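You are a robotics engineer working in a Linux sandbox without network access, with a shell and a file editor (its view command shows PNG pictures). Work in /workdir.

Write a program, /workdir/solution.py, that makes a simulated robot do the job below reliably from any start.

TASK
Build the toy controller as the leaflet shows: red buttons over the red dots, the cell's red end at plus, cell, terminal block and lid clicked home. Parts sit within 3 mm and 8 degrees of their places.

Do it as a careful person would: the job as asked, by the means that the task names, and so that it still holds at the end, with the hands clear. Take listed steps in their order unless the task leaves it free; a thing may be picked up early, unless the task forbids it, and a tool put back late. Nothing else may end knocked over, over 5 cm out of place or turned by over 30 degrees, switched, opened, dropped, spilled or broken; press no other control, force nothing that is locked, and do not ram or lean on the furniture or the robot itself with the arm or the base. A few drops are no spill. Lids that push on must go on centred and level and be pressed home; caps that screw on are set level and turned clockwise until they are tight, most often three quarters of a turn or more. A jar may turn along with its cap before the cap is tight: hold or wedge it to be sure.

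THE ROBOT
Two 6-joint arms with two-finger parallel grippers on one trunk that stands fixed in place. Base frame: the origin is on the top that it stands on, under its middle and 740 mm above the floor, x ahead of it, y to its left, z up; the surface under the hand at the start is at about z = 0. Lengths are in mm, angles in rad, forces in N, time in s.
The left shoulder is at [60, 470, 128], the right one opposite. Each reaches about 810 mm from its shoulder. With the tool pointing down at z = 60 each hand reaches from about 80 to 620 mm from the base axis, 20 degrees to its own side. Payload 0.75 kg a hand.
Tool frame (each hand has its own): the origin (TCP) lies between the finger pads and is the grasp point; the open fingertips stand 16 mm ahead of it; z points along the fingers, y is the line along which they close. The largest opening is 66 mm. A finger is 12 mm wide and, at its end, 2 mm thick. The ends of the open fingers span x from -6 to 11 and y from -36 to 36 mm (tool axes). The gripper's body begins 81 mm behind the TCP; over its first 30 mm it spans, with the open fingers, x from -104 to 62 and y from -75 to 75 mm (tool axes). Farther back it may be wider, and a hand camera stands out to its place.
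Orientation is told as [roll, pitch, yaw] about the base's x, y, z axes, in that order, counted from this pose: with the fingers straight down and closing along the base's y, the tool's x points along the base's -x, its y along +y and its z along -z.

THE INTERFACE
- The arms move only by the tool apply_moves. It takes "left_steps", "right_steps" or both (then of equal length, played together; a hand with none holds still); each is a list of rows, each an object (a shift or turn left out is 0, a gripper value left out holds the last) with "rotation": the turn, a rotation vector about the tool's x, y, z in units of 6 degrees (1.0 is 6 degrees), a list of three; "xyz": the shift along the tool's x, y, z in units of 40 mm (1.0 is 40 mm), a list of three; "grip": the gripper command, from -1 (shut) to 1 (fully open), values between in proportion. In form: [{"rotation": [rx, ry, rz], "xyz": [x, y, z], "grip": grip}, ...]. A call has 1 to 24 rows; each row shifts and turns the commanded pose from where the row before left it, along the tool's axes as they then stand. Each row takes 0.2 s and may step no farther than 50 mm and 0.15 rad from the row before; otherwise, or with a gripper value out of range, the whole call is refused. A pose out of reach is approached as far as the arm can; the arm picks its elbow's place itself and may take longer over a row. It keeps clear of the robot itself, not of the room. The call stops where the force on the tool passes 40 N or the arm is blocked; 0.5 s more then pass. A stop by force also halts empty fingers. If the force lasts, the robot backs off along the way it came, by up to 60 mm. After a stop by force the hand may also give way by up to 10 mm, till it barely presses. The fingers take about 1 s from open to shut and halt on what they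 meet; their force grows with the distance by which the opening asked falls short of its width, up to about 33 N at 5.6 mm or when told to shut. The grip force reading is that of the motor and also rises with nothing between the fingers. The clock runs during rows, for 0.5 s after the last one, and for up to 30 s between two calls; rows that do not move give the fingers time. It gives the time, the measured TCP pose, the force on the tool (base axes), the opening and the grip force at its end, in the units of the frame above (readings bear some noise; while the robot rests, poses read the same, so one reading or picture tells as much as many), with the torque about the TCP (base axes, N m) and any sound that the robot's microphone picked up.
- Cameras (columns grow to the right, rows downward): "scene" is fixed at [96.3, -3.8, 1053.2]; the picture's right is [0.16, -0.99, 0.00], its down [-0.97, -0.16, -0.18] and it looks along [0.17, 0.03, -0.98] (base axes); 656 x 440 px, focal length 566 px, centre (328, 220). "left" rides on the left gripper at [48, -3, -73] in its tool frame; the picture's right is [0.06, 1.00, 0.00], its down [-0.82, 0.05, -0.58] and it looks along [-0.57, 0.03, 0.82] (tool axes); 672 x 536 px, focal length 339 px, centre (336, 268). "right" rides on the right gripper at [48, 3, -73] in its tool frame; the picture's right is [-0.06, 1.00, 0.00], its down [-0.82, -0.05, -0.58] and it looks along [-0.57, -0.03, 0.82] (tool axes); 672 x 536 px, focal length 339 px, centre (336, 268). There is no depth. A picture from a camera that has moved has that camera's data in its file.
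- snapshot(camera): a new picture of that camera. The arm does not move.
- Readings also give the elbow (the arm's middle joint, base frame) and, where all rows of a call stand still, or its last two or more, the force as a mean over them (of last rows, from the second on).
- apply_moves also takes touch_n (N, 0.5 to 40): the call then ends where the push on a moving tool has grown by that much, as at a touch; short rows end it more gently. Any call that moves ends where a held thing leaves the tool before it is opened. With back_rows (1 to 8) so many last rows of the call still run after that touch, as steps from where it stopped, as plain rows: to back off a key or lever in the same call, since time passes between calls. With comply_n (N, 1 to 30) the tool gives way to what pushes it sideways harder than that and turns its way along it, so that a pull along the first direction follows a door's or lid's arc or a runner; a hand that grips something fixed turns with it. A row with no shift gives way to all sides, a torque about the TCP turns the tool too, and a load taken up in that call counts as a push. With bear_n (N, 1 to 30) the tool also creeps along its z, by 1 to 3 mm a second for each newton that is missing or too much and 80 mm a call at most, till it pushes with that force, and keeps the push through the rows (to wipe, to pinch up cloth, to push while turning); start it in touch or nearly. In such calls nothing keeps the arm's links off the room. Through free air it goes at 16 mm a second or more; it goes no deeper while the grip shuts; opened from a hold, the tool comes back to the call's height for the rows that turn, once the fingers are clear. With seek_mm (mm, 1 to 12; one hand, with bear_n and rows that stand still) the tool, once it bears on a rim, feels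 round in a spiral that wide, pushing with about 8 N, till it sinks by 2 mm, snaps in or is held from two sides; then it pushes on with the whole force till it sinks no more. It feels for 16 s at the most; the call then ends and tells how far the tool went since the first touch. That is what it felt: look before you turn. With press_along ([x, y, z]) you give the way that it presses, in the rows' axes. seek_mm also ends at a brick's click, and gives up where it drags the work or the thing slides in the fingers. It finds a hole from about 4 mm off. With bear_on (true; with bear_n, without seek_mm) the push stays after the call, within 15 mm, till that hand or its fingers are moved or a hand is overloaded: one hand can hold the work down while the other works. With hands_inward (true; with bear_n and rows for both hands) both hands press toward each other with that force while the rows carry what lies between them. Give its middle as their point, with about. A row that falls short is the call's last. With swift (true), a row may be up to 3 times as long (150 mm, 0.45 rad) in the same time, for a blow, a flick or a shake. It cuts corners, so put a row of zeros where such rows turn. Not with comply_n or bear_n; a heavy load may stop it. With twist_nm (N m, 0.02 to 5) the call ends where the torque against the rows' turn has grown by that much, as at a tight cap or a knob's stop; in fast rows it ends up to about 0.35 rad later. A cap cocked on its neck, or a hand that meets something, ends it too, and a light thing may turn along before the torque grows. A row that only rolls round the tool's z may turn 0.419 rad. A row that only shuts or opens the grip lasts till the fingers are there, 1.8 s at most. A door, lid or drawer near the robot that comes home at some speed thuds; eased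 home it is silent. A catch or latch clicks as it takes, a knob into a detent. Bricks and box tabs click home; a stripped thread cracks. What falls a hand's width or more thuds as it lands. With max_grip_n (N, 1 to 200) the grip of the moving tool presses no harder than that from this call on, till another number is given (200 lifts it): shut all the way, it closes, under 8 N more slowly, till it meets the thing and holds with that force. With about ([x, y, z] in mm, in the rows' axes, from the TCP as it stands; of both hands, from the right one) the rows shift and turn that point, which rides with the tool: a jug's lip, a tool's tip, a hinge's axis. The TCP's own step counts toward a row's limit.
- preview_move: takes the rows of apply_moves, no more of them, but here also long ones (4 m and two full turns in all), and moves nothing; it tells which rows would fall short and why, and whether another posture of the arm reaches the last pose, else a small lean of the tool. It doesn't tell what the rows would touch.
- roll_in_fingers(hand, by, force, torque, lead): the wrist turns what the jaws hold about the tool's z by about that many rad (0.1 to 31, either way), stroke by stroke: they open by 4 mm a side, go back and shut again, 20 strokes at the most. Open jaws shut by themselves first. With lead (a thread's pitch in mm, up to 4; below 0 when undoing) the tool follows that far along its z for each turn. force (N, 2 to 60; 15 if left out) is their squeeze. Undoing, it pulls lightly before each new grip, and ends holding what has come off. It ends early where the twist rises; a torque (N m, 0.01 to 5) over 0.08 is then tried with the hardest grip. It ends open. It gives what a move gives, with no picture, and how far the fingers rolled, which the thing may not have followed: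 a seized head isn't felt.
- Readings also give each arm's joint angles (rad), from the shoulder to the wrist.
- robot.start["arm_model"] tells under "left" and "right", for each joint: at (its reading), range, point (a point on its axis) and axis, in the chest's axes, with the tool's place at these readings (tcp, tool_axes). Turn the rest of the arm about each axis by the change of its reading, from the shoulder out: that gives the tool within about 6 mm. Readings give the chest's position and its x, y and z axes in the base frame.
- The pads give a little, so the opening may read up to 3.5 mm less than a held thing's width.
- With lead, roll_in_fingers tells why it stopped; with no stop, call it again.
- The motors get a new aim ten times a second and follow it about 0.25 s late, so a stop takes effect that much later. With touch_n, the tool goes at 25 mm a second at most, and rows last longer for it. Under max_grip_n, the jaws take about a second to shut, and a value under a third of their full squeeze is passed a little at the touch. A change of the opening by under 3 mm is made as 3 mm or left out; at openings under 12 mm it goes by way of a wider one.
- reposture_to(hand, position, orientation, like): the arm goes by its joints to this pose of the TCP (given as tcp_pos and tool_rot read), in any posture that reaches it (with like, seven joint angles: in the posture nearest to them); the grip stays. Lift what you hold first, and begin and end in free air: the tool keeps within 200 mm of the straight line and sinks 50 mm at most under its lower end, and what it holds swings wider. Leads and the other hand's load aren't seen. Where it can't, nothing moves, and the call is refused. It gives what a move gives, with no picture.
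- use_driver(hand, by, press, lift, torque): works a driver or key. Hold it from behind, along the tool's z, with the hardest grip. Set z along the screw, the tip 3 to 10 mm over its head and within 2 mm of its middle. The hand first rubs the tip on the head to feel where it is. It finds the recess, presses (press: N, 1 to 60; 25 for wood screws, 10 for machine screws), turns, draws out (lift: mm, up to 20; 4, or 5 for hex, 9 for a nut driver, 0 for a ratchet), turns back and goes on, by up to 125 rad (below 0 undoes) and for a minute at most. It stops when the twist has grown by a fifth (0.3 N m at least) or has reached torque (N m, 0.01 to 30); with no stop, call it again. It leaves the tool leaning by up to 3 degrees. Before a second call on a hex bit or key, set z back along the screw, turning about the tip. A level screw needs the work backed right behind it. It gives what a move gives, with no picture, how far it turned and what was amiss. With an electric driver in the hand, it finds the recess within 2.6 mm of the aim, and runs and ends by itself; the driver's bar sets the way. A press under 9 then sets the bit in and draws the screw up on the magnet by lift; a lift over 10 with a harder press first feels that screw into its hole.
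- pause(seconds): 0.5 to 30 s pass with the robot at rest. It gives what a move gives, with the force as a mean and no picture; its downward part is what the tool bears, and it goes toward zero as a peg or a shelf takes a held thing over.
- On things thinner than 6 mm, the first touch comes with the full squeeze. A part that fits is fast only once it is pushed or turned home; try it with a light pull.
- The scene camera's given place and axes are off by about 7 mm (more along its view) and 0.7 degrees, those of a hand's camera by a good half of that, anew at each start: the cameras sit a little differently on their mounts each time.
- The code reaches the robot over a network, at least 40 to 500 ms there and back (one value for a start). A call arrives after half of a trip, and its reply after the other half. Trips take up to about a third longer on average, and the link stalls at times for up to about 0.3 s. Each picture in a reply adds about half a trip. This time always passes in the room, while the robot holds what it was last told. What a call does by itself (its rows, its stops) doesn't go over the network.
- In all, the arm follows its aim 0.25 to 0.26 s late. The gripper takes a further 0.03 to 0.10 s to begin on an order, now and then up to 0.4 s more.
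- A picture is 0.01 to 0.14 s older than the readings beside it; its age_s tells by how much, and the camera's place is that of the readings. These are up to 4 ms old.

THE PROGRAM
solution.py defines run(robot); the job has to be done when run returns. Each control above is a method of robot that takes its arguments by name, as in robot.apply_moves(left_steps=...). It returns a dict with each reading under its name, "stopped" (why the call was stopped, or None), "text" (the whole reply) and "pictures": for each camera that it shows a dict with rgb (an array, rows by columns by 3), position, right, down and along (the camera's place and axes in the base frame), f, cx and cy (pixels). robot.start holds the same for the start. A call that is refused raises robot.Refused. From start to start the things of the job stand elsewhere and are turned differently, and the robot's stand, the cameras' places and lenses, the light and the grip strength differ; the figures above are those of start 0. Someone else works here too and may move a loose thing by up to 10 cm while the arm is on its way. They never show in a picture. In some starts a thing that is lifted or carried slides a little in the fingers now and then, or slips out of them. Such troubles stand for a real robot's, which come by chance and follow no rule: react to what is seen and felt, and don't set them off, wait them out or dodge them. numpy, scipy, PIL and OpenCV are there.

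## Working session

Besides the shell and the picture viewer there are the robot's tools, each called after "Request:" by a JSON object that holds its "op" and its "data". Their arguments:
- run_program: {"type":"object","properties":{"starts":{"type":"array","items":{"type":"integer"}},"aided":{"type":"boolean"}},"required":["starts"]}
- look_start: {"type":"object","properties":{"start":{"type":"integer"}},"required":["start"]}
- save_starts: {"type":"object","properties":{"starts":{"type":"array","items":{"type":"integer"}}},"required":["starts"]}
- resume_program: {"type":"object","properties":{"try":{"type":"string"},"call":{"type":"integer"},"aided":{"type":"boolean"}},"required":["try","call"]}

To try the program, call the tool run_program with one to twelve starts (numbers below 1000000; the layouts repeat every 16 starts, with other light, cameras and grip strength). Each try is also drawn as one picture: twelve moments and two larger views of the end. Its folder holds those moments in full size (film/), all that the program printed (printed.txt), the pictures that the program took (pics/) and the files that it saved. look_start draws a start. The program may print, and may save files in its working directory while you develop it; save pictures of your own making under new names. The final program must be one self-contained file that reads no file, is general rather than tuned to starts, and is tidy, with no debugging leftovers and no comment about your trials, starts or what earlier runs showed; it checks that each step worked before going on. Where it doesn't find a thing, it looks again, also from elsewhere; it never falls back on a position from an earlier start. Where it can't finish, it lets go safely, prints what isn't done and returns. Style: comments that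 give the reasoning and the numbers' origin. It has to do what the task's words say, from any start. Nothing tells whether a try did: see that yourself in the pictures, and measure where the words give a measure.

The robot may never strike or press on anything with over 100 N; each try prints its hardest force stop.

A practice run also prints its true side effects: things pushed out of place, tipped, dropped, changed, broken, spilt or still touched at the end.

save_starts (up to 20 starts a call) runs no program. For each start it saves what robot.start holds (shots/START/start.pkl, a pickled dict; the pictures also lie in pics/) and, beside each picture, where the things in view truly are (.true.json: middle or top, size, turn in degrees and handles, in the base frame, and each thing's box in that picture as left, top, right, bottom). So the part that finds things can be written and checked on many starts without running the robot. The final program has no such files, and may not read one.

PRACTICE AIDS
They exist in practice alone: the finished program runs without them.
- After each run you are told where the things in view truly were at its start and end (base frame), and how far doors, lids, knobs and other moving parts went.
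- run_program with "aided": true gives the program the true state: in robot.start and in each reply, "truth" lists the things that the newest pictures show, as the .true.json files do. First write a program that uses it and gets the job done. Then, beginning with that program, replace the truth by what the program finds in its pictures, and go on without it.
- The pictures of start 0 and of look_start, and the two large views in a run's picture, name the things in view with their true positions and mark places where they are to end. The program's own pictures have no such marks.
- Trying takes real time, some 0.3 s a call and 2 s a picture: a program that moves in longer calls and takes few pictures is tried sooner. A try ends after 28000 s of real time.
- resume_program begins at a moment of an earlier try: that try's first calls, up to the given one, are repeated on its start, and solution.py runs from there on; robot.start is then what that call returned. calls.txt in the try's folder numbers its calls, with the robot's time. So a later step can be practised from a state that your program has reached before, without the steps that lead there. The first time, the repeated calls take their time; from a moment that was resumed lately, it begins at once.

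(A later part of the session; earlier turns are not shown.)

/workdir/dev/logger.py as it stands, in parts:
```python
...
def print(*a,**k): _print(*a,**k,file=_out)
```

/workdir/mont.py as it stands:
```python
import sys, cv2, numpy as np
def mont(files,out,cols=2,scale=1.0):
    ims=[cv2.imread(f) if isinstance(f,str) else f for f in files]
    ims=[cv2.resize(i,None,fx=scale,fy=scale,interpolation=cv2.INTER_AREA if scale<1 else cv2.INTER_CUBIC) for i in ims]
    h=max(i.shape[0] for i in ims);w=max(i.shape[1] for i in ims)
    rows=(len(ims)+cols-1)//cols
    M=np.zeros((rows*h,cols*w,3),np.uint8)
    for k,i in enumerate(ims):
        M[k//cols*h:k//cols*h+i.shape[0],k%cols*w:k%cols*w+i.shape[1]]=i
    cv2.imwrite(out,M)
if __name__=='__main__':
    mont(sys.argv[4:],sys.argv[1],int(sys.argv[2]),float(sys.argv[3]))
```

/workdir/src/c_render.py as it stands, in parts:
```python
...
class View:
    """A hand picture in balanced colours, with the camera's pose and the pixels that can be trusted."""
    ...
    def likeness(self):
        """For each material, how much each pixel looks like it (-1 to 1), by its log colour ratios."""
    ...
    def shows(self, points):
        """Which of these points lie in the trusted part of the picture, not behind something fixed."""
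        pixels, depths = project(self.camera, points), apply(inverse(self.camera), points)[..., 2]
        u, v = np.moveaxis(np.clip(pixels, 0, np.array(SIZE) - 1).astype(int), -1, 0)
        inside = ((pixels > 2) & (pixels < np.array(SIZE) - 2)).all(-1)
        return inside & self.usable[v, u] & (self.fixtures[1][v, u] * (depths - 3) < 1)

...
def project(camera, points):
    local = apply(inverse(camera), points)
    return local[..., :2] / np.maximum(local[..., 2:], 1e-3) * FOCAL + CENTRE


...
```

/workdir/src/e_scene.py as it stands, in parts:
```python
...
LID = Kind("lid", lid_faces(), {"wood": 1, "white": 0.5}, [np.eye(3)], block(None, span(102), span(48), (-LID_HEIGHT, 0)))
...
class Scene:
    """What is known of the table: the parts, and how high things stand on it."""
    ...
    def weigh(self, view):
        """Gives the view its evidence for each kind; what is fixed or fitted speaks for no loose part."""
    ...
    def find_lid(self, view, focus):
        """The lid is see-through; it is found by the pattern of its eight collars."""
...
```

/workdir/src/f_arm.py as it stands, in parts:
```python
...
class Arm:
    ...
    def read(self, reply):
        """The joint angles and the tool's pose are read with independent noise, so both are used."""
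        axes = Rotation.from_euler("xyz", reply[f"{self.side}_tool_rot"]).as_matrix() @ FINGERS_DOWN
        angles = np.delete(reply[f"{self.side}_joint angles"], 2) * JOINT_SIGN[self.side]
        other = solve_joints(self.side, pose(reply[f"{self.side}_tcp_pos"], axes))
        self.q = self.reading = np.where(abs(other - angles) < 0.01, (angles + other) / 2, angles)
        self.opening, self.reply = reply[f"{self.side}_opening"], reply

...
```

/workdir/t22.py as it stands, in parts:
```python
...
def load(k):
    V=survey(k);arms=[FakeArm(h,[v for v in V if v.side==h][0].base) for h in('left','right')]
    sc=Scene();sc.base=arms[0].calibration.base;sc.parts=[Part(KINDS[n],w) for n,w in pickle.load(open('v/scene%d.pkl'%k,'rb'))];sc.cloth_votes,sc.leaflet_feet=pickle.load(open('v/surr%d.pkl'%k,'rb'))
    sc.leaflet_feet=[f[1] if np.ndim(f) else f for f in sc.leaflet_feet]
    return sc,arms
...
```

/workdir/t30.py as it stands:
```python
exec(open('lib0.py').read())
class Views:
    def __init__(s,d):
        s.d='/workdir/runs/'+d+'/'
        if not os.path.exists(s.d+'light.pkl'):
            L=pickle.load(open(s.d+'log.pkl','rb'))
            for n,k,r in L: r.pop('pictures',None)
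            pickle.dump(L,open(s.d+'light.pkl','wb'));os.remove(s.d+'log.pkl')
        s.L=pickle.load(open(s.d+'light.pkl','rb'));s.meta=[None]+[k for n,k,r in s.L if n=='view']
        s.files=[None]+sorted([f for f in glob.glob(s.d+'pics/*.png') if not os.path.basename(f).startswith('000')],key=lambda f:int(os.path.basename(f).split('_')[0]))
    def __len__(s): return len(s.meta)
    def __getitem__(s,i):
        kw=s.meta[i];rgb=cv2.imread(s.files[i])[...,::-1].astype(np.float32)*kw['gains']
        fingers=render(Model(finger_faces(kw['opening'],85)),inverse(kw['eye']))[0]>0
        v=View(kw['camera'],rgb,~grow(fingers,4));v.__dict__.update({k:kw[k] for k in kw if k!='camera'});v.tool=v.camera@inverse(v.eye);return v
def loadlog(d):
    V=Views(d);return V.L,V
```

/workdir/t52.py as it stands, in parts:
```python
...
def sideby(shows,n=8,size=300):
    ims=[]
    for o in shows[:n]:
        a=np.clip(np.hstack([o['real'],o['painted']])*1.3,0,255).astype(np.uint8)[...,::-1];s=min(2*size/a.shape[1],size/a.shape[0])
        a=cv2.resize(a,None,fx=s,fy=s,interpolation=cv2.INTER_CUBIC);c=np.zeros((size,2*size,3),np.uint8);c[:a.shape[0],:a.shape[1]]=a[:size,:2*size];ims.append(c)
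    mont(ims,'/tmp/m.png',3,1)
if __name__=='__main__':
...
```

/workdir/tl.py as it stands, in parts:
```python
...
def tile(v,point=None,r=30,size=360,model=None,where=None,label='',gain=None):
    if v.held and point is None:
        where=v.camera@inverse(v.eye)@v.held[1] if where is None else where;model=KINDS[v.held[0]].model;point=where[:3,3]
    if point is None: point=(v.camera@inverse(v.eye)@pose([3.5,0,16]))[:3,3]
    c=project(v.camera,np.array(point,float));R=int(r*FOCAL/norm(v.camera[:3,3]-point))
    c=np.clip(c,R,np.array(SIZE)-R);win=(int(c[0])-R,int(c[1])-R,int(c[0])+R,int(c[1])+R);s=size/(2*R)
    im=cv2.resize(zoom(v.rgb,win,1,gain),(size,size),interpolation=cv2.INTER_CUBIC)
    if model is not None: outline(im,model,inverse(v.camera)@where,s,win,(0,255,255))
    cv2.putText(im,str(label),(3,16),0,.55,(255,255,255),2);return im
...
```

```bash
cd /workdir; export OMP_NUM_THREADS=1 OPENBLAS_NUM_THREADS=1; cat lib0.py | head -30; cat > t55.py <<'EOF'
exec(open('tl.py').read())
L,V=loadlog(sys.argv[1])
print([t for t in L[0][2]['truth'] if 'lid' in t['name']])
sc=Scene();ims=[]
_m=merit_of
def merit_of(kind,where,view):
    m=_m(kind,where,view)
    if kind is LID: print('    lid merit',where[:3,3].round(1),round(float(m),2))
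    return m
for i in range(1,23):
    v=V[i];sc.weigh(v);sc.find_lid(v,None)
    P=np.array([20,125,20.]);u=project(v.camera,P)
    print(i,v.side,v.good,v.camera[:3,3].round(),u.round(),len(sc.parts))
    if v.shows(P[None])[0] and len(ims)<10:
        ims.append(np.vstack([tile(v,P,130,400,label=i),tile(View(v.camera,np.repeat((v.likeness['wood'][...,None]+1)*100,3,2),v.usable),P,130,400)]))
mont(ims,'/tmp/m.png',5,0.8)
EOF
python3 t55.py 016_start7
```

```text
import pickle,time,glob,json,sys,os
for _n in sorted(glob.glob('/workdir/src/[a-y]_*.py')): exec(compile(open(_n).read(),_n,'exec'))
from mont import mont
np.set_printoptions(suppress=True,linewidth=200,precision=2)
def outline(im,model,M,s,win,col=(0,255,0)):
    sh=render(model,M,win,s)[0];e=(sh!=np.roll(sh,1,0))|(sh!=np.roll(sh,1,1));im[e]=col;return im
def zoom(rgb,win,s,gain=None):
    c=crop(rgb,win).astype(np.float32);g=gain or 235/np.percentile(c,99)
    return cv2.resize(np.clip(c*g,0,255).astype(np.uint8)[...,::-1].copy(),None,fx=s,fy=s,interpolation=cv2.INTER_CUBIC)
def scatter(series,xl,yl,title='',size=(600,420)):
    im=np.full((size[1],size[0],3),255,np.uint8)
    P=lambda x,y:(int((x-xl[0])/(xl[1]-xl[0])*size[0]),int((yl[1]-y)/(yl[1]-yl[0])*size[1]))
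    for lim,hor in((xl,0),(yl,1)):
        st=10**np.floor(np.log10((lim[1]-lim[0])/2.5));st*=2 if (lim[1]-lim[0])/st>12 else 1
        for v in np.arange(np.ceil(lim[0]/st)*st,lim[1],st):
            a,b=(P(xl[0],v),P(xl[1],v)) if hor else (P(v,yl[0]),P(v,yl[1]));cv2.line(im,a,b,(120,)*3 if abs(v)<1e-9 else (225,)*3);cv2.putText(im,'%g'%round(v,6),(a[0]+2,a[1]-3),0,.4,(0,0,0))
    for x,y,c,m in series:
        for a,b in zip(x,y):
            if np.isfinite(a+b): cv2.circle(im,P(a,b),2,c,-1) if m=='.' else cv2.drawMarker(im,P(a,b),c,cv2.MARKER_TILTED_CROSS,7)
    cv2.putText(im,title,(60,16),0,.55,(0,0,0));return im
[]
    lid merit [ -4.9 121.6  19.4] 0.67
1 right False [ 81. -20. 256.] [178. 200.] 1Traceback (most recent call last):
  File "/workdir/t55.py", line 15, in <module>
    ims.append(np.vstack([tile(v,P,130,400,label=i),tile(View(v.camera,np.repeat((v.likeness['wood'][...,None]+1)*100,3,2),v.usable),P,130,400)]))
                                                    ~~~~^^^^^^^^^^^^^^^^^^^^^^^^^^^^^^^^^^^^^^^^^^^^^^^^^^^^^^^^^^^^^^^^^^^^^^^^^^^^^^^^^^^^^^^
  File "<string>", line 4, in tile
AttributeError: 'View' object has no attribute 'held'
```

View /tmp/m.png

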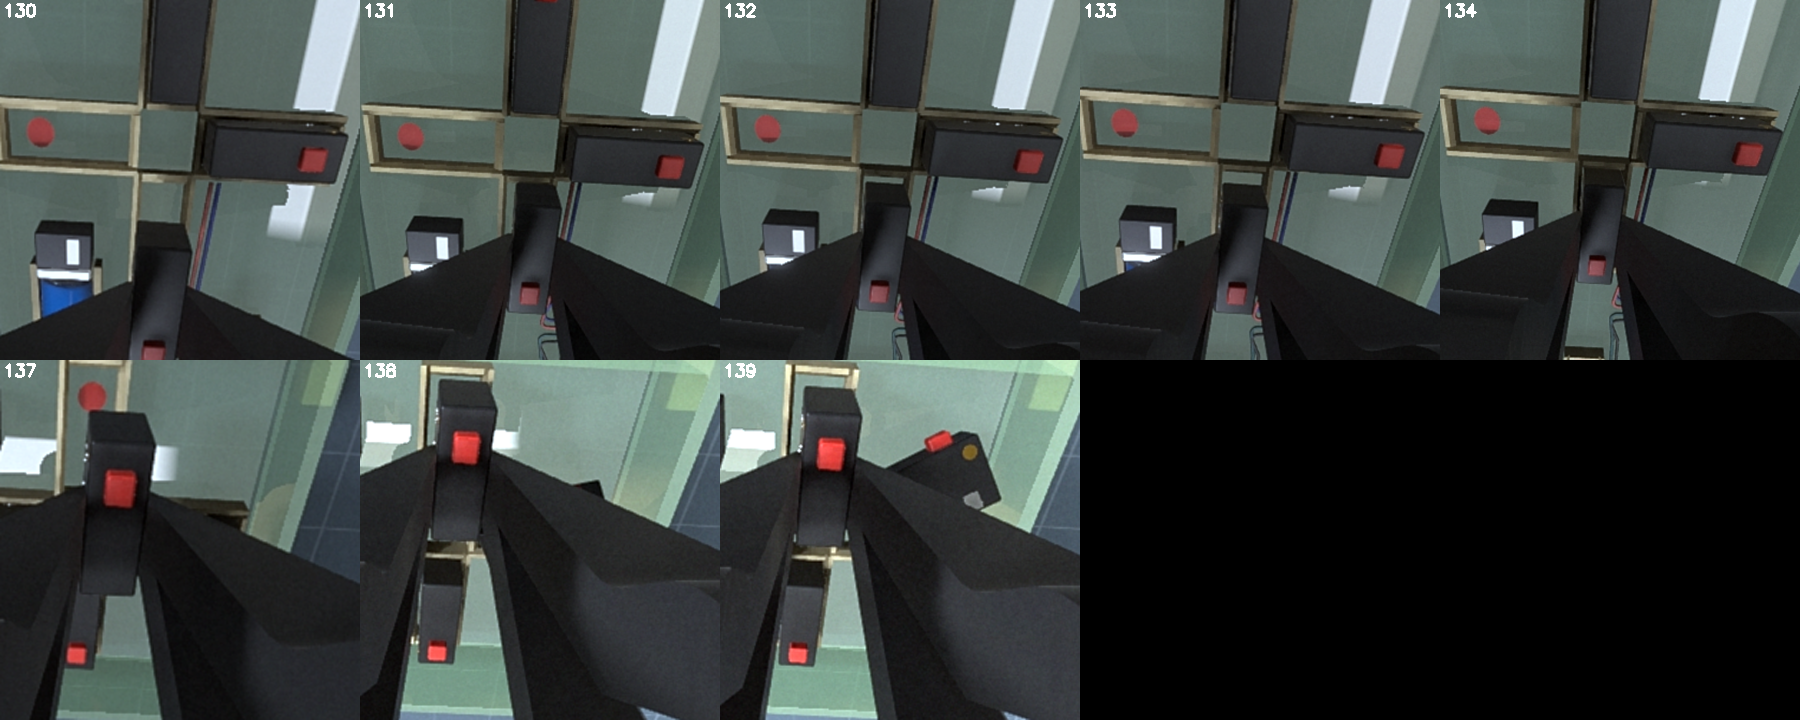

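```bash
cd /workdir; export OMP_NUM_THREADS=1 OPENBLAS_NUM_THREADS=1; sed -i 's/if v.held and point is None/if point is None and v.held/' tl.py; sed -i 's/P=np.array(\[20,125,20.\])/P=np.array([-5,121,20.])/; s/if v.shows(P\[None\])\[0\] and len(ims)<10/if i in (13,14,15,21,22)/' t55.py; python3 t55.py 016_start7
```

```text
[]
    lid merit [ -4.9 121.6  19.4] 0.67
1 right False [ 81. -20. 256.] [201. 227.] 1
    lid merit [ -4.6 123.3  18.7] -0.0
    lid merit [  3.8 126.1  19.4] 0.67
2 right True [133.   5. 257.] [263. 269.] 1
    lid merit [  4.5 127.5  19. ] 0.71
3 right False [ 76.  24. 246.] [244. 209.] 1
4 right True [ 67. -15. 255.] [167. 257.] 1
5 right True [146. -82. 265.] [245. 416.] 1
6 right True [315. -72. 265.] [540. 478.] 1
7 right True [327.  65. 266.] [888.  54.] 1
8 right True [177.  55. 265.] [630. 150.] 1
9 right True [309. 185. 264.] [ 585. -809.] 1
10 right True [169. 193. 266.] [ 372. -274.] 1
    lid merit [  3.8 126.2  19.3] 0.76
11 right True [ 84. 188. 255.] [275.  81.] 1
12 right True [ 17. -65. 266.] [537. 286.] 1
    lid merit [  3.9 126.1  19.6] 0.71
13 left True [-55.  53. 254.] [204. 236.] 1
    lid merit [  3.7 126.   19.7] 0.68
14 left True [-70.  25. 265.] [165. 168.] 1
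15 left True [-147.  -76.  267.] [ 95. 326.] 1
16 left True [-319.  -68.  265.] [-139.  257.] 1
17 left True [-331.   63.  263.] [-248. -342.] 1
18 left True [-180.   53.  265.] [ 48. -10.] 1
19 left True [-313.  183.  263.] [ 548. -752.] 1
20 left True [-174.  192.  266.] [ 487. -194.] 1
    lid merit [  3.7 126.3  19.6] 0.46
    lid merit [  3.7 126.3  19.6] 0.46
21 left True [-87. 172. 258.] [409. 121.] 0
22 left True [-19. -66. 264.] [ 97. 247.] 0
```

View /tmp/m.png

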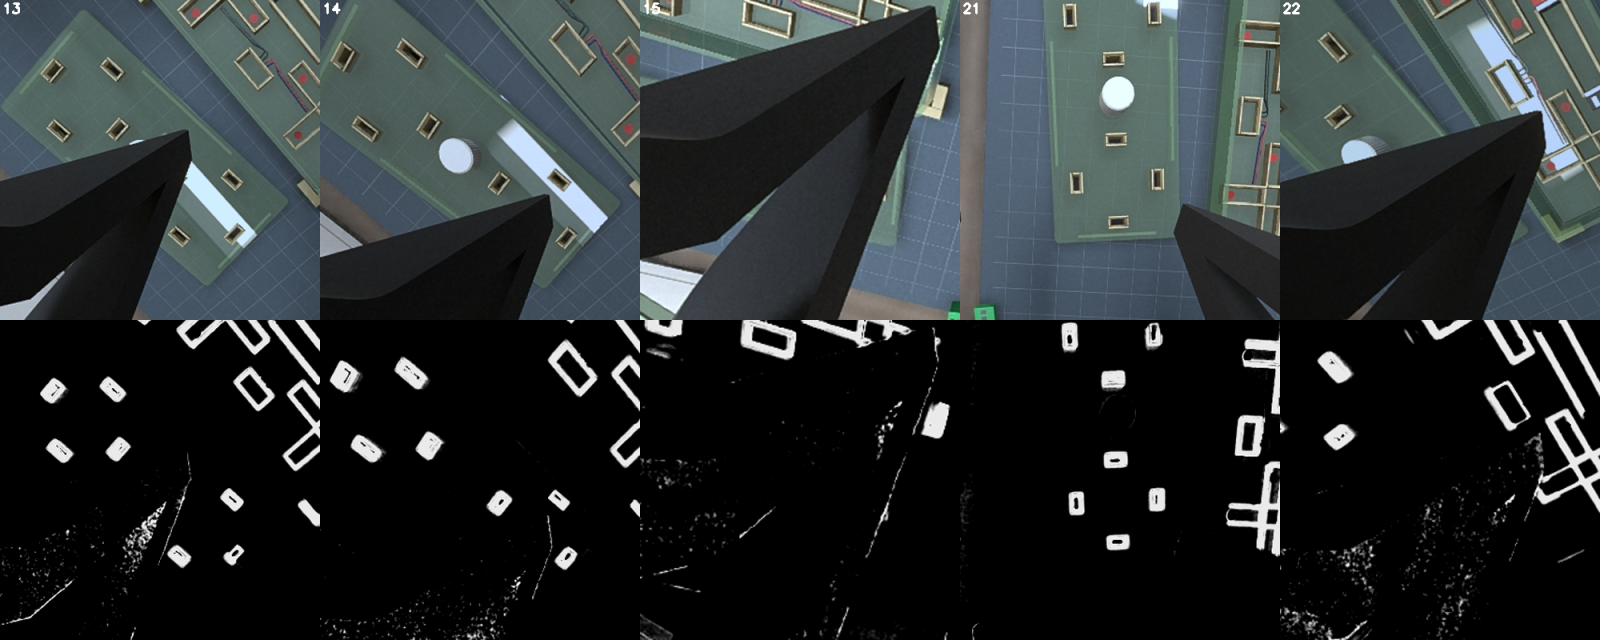

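```bash
cd /workdir; cp solution.py /tmp/solution_016.py; python3 - <<'EOF'
import pickle
L=[e for e in pickle.load(open('runs/016_start6/light.pkl','rb')) if e[0] not in('view','start')]
rows=L[394][1]['left_steps']
open('solution.py','w').write('''
ROWS=%r
def show(tag,r):
    print(tag,r.get('t'),r.get('left_tcp_pos'),r.get('left_ft_force'),[(t['centre'],t.get('yaw'),t.get('tilt')) for t in r.get('truth',[]) if 'switch' in t['name'] and abs(t['centre'][0]-270)<30 and abs(t['centre'][1]-100)<25])
def run(robot):
    show('start',robot.start)
    show('pause',robot.pause(seconds=4))
    for row in ROWS:
        show('row',robot.apply_moves(left_steps=[row]))
        robot.snapshot(camera='left')
    show('pause',robot.pause(seconds=2))
'''%rows)
for r in rows: print([round(x*40,1) for x in r['xyz']],[round(x*6,1) for x in r['rotation']])
EOF
```

```text
[-8.2, 4.3, 12.4] [-0.4, -0.7, -1.1]
[5.4, -2.8, 1.3] [0.2, 0.4, 1.4]
[2.1, -1.0, 3.1] [0.1, 0.2, 0.3]
[1.5, -0.8, 2.3] [0.1, 0.1, 0.2]
[1.0, -0.5, 1.6] [0.0, 0.1, 0.2]
[0.5, -0.3, 0.8] [0.0, 0.0, 0.1]
```

Request:
{"op": "resume_program", "data": {"try": "016_start6", "call": 394, "aided": true}}

```text
start 6: the program ran to its end; ended at 701 s after 14 calls; force stops 0; side effects: pad switch7 is still touched; picture: runs/017_start6/film.png
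truly, at the start (base frame, mm): large micro switch middle [300.0, 336.0, 20.0], turned 169.0 degrees; large micro switch middle [257.0, 210.0, 20.0], turned 48.0 degrees; large micro switch middle [192.0, 280.0, 15.0], turned -37.0 degrees; large micro switch middle [204.0, 382.0, 9.0], turned 140.0 degrees; large micro switch middle [323.0, 176.0, 20.0], turned 79.0 degrees; large micro switch middle [358.0, 146.0, 20.0], turned -2.0 degrees; large micro switch middle [402.0, 285.0, 20.0], turned 176.0 degrees; large micro switch middle [411.0, 224.0, 20.0], turned -53.0 degrees; wooden key pad middle [263.0, -338.0, 7.0], turned 108.0 degrees; wooden key pad middle [445.0, -254.0, 21.0], turned 65.0 degrees; wooden key pad middle [473.0, -136.0, 21.0], turned 83.0 degrees; wooden key pad middle [384.0, -172.0, 21.0], turned -98.0 degrees; wooden key pad middle [365.0, -339.0, 7.0], turned -171.0 degrees; wooden key pad middle [388.0, -349.0, 7.0], turned -171.0 degrees; wooden key pad middle [335.0, -217.0, 21.0], turned 52.0 degrees; wooden key pad middle [279.0, -213.0, 21.0], turned -28.0 degrees
truly, at the end (base frame, mm): large micro switch middle [300.0, 336.0, 20.0], turned 169.0 degrees; large micro switch middle [257.0, 210.0, 20.0], turned 48.0 degrees; large micro switch middle [190.0, 280.0, 15.0], turned -40.0 degrees; large micro switch middle [204.0, 382.0, 9.0], turned 140.0 degrees; large micro switch middle [282.0, 97.0, 26.0], turned 89.0 degrees; large micro switch middle [305.0, 72.0, 23.0], turned 0.0 degrees; large micro switch middle [260.0, 75.0, 32.0], turned 179.0 degrees; large micro switch middle [282.0, 49.0, 23.0], turned -90.0 degrees; wooden key pad middle [263.0, -338.0, 7.0], turned 108.0 degrees; wooden key pad middle [445.0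, -254.0, 21.0], turned 65.0 degrees; wooden key pad middle [473.0, -136.0, 21.0], turned 84.0 degrees; wooden key pad middle [384.0, -172.0, 21.0], turned -98.0 degrees; wooden key pad middle [365.0, -339.0, 7.0], turned -171.0 degrees; wooden key pad middle [388.0, -349.0, 7.0], turned -171.0 degrees; wooden key pad middle [279.0, -213.0, 21.0], turned -28.0 degrees; rechargeable cell middle [258.0, 14.0, 21.0], turned -91.0 degrees
start 685.5 [267.9, 72.2, 69.9] [0.1, -0.6, 2.3] [([282.0, 95.0, 23.0], 90.0, 0)]
pause 690.3 [267.4, 72.7, 68.9] [-0.1, 1.4, 1.5] [([282.0, 95.0, 23.0], 90.0, 0), ([260.0, 76.0, 53.0], 180.0, 1)]
row 691.2 [274.5, 75.3, 59.2] [0.6, -0.8, 2.1] [([282.0, 95.0, 23.0], 90.0, 0), ([267.0, 79.0, 43.0], -180.0, 1)]
row 692.5 [273.2, 74.8, 56.3] [0.3, -0.2, 2.3] [([282.0, 95.0, 23.0], 90.0, 0), ([266.0, 78.0, 40.0], -180.0, 1)]
row 693.8 [271.8, 74.8, 54.7] [-0.6, 4.0, 6.1] [([282.0, 94.0, 23.0], 90.0, 4), ([265.0, 78.0, 39.0], -180.0, 0)]
row 695.2 [269.1, 70.9, 50.6] [0.6, -1.3, 3.4] [([280.0, 93.0, 30.0], 99.0, 44)]
row 696.5 [267.4, 70.8, 48.4] [0.6, 0.3, 1.5] [([282.0, 97.0, 26.0], 89.0, 14)]
row 697.8 [267.3, 70.8, 48.1] [-0.6, 0.4, 2.6] [([282.0, 97.0, 26.0], 89.0, 14)]
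pause 700.9 [267.1, 71.0, 47.5] [-1.1, 1.3, 1.6] [([282.0, 97.0, 26.0], 89.0, 14)]
```

```bash
cd /workdir; cp /tmp/solution_016.py solution.py
sed -n 372,392p runs/016_start11/debug.txt | cut -c1-330; cat dev/probe.py; grep -h "^held" runs/01[56]_*/debug.txt | sed -E 's/[][]//g' | awk '{z=$4; if(z>1.2||z<-1.2) print}' | sort -k4 -g | awk 'NR<4||1' | tail -12
```

```text
held [-0.    0.   -0.52  0.   -0.   -0.  ] 0.79 0.81
fixture [-0.89  0.62] 0.11
align 1 [ 1.47  1.51 -0.49  0.31 -0.16 -0.26] 1.58
   look #132 left grid [ 0.02 -0.39 -0.68] call 398 cpu 155
held [-0.   -0.06 -0.61  0.   -0.   -0.  ] 0.88 0.91
fixture [-0.74  0.14] 0.11
align 2 [ 0.59 -0.39  0.99 -0.01  0.06 -0.05] 0.59
   look #133 left grid [-0.18 -0.01 -0.29] call 400 cpu 156
fixture [-0.74  0.71] 0.11
down False [ 0.25  0.26  1.42  0.03 -0.17 -0.12] [2.3, -4.0, 2.7] 0
   look #134 left grid [-0.05 -0.5  -0.21] call 404 cpu 157
PLAN switch [-352.21 -151.84    7.9 ] [0. 0. 1.] 0.87 left right switch 1 2.54 [ 0.57  0.   -0.82] 742.0 9.7 19.9
   look #135 left grid [ 0.31 -0.53 -0.35] call 406 cpu 158
PLAN switch [-352.05 -151.78    7.89] [ 0. -0.  1.] 0.86 left right switch 1 2.54 None 745.3 9.7 19.9
   TEXT left hand out of reach, approached as far as the arm can: row 14 (row 14: the arm would meet the robot's body; short by 8.0 mm and 0.0 rad)
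TROUBLE the left arm stopped: out of reach
   look #136 left grid [ 0.29 -0.39  0.2 ] call 410 cpu 159
PLAN switch [-352.05 -151.78    7.89] [ 0. -0.  1.] 0.86 left right switch 1 2.54 None 753.1 9.7 19.9
   TEXT left hand out of reach, approached as far as the arm can: row 7 (row 7: the arm would meet the robot's body; short by 6.0 mm and 0.0 rad)
TROUBLE the left arm stopped: out of reach
   look #137 left grid [ 0.33 -0.32  0.27] call 414 cpu 160
import re
def run(robot):
    arm=Arm(robot,'left');home=solve_joints('left',pose([300,400,150],rz(-0.28)@FINGERS_DOWN));arm.jump(home)
    T0=chain('left',arm.aim)[0];shown=0
    for az in (-40,):
      for z in (15,60,110):
        for lean in (0,-25,25,45):
          out=[]
          for yaw in range(-135,181,45):
            a=az*DEG;R=rz(a)@ry(lean*DEG)@rz(yaw*DEG)@FINGERS_DOWN
            Ts=[T0]+[pose(SHOULDER['left']*[1,1,0]+[r*np.cos(a),r*np.sin(a),z],R) for r in range(260,50,-10)]
            rows=[{'xyz':((inverse(p)@q)[:3,3]/40).tolist(),'rotation':(rotvec((inverse(p)@q)[:3,:3])/(6*DEG)).tolist()} for p,q in zip(Ts,Ts[1:])]
            try: t=robot.preview_move(left_steps=rows)['text']
            except robot.Refused as e: t='REF '+str(e)
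            if shown<3: print(t[:700]);shown+=1
            m=re.search(r'[Rr]ows? (\d+)',t)
            out.append('%s%s'%(270-10*int(m.group(1)) if m else '-','B' if 'body' in t else ''))
          print(az,z,lean,out)
held -0.   -0.14  1.96 -0.    0.   -0.   1.38 1.42
held  0.    0.12  1.99  0.   -0.   -0.   1.01 1.09
held  0.   -0.2   2.42 -0.    0.   -0.   1.96 2.11
held -0.   -0.08  2.86  0.    0.   -0.   1.03 1.07
held -0.   0.1  3.1  0.   0.  -0.  0.39 0.66
held  0.21 -1.08  3.66  2.57 -2.63 -2.42 1.14 1.37
held -0.    0.21  3.68 -0.    0.    0.   1.19 1.42
held -0.   -0.59  4.02  0.    0.   -0.   1.14 1.28
held -0.    0.07  4.36  0.   -0.   -0.   0.51 1.09
held  0.   -0.14  5.22 -0.    0.   -0.   1.14 1.29
held -0.   0.   6.9  0.   0.  -0.  1.2 1.41
held  0.    0.23  6.97 -0.    0.    0.   0.68 0.97
```

```bash
cd /workdir && wc -l src/* && cat build.py dev/run.py dev/short.py dev/logger.py
```

```text
   131 src/a_geometry.py
   172 src/b_shapes.py
   305 src/c_render.py
   130 src/d_calibration.py
   375 src/e_scene.py
   192 src/f_arm.py
   182 src/g_plan.py
   465 src/h_job.py
  1952 total
import sys,glob
parts=sorted(glob.glob('/workdir/src/[a-y]_*.py'))
text=''.join(open(p).read() for p in parts)
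for extra in sys.argv[1:]: text+='\n\n'+open(extra).read()
open('/workdir/solution.py','w').write(text)
compile(text,'solution.py','exec');print(len(text.split('\n')),'lines')
class Cap(BaseException): pass
WALL,TROUBLES,T0,COUNT=3000,8,time.time(),[0]
def note(*a):
    print(*[round(float(x),2) if isinstance(x,(float,np.floating)) else x for x in a])
    if a[0]=='TROUBLE': COUNT[0]+=1
    if a[0] in('PLAN','TROUBLE') and (COUNT[0]>TROUBLES or time.time()-T0>WALL): raise Cap()
_look=Arm.look
def look(self):
    n=len(self.calibration.sightings);pred=self.calibration.predict(self.reading)[0];v=_look(self);good=len(self.calibration.sightings)>n
    print('   look #%d'%sum(e[0]=='snapshot' for e in LOG),self.side,'grid' if good else 'NOGRID',difference(v.camera,pred)[:3],'call',sum(e[0] not in('view','start') for e in LOG),'cpu %.0f'%time.process_time())
    LOG.append(('view',dict(side=self.side,tag=('look',),camera=v.camera,gains=self.gains,good=good,opening=self.opening,eye=self.calibration.eye,base=self.calibration.base,q=self.q,held=self.held and (self.held.part.kind.name,self.held.in_hand)),{}))
    if len(LOG)%40<2: save_log()
    return v
Arm.look=look
_read=Arm.read
def read(self,reply):
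    odd=[l for l in reply['text'].split('\n') if not l.startswith(('left_','right_','chest','t:','left joints','right joints'))]
    if odd and reply.get('t',0)>0: print('   TEXT',' | '.join(odd)[:250])
    _read(self,reply)
Arm.read=read
import os
START=int(os.getcwd().split('start')[-1]) if 'start' in os.getcwd() else -1
def run(robot):
    job=Job(Spy(robot))
    try: job.work()
    except Cap: _print('CAPPED')
    except Exception: traceback.print_exc();traceback.print_exc(file=_out)
    save_log();print('END');_print('wall %.0f cpu %.0f troubles %d'%(time.time()-T0,time.process_time(),COUNT[0]))
S=list(STEPS)
STEPS[:]={0:[S[0],S[1]],9:[S[0],S[1]],1:[S[2]],3:[S[3]],4:[S[4],S[5]],8:[S[4],S[6]]}[START]
import pickle,time,traceback
np.set_printoptions(suppress=True,linewidth=200,precision=2)
LOG=[]
class Spy:
    def __init__(s,robot): s._r=robot;s.start=robot.start;s.Refused=robot.Refused;LOG.append(('start',{},{a:b for a,b in robot.start.items() if a!='pictures'}))
    def __getattr__(s,name):
        def call(**k):
            r=getattr(s._r,name)(**k);LOG.append((name,k,{a:b for a,b in r.items() if a!='pictures'}));return r
        return call
def save_log():
    pickle.dump(LOG,open('light.pkl','wb'))
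_out=open('debug.txt','w',buffering=1);_print=print
def print(*a,**k): _print(*a,**k,file=_out)
```

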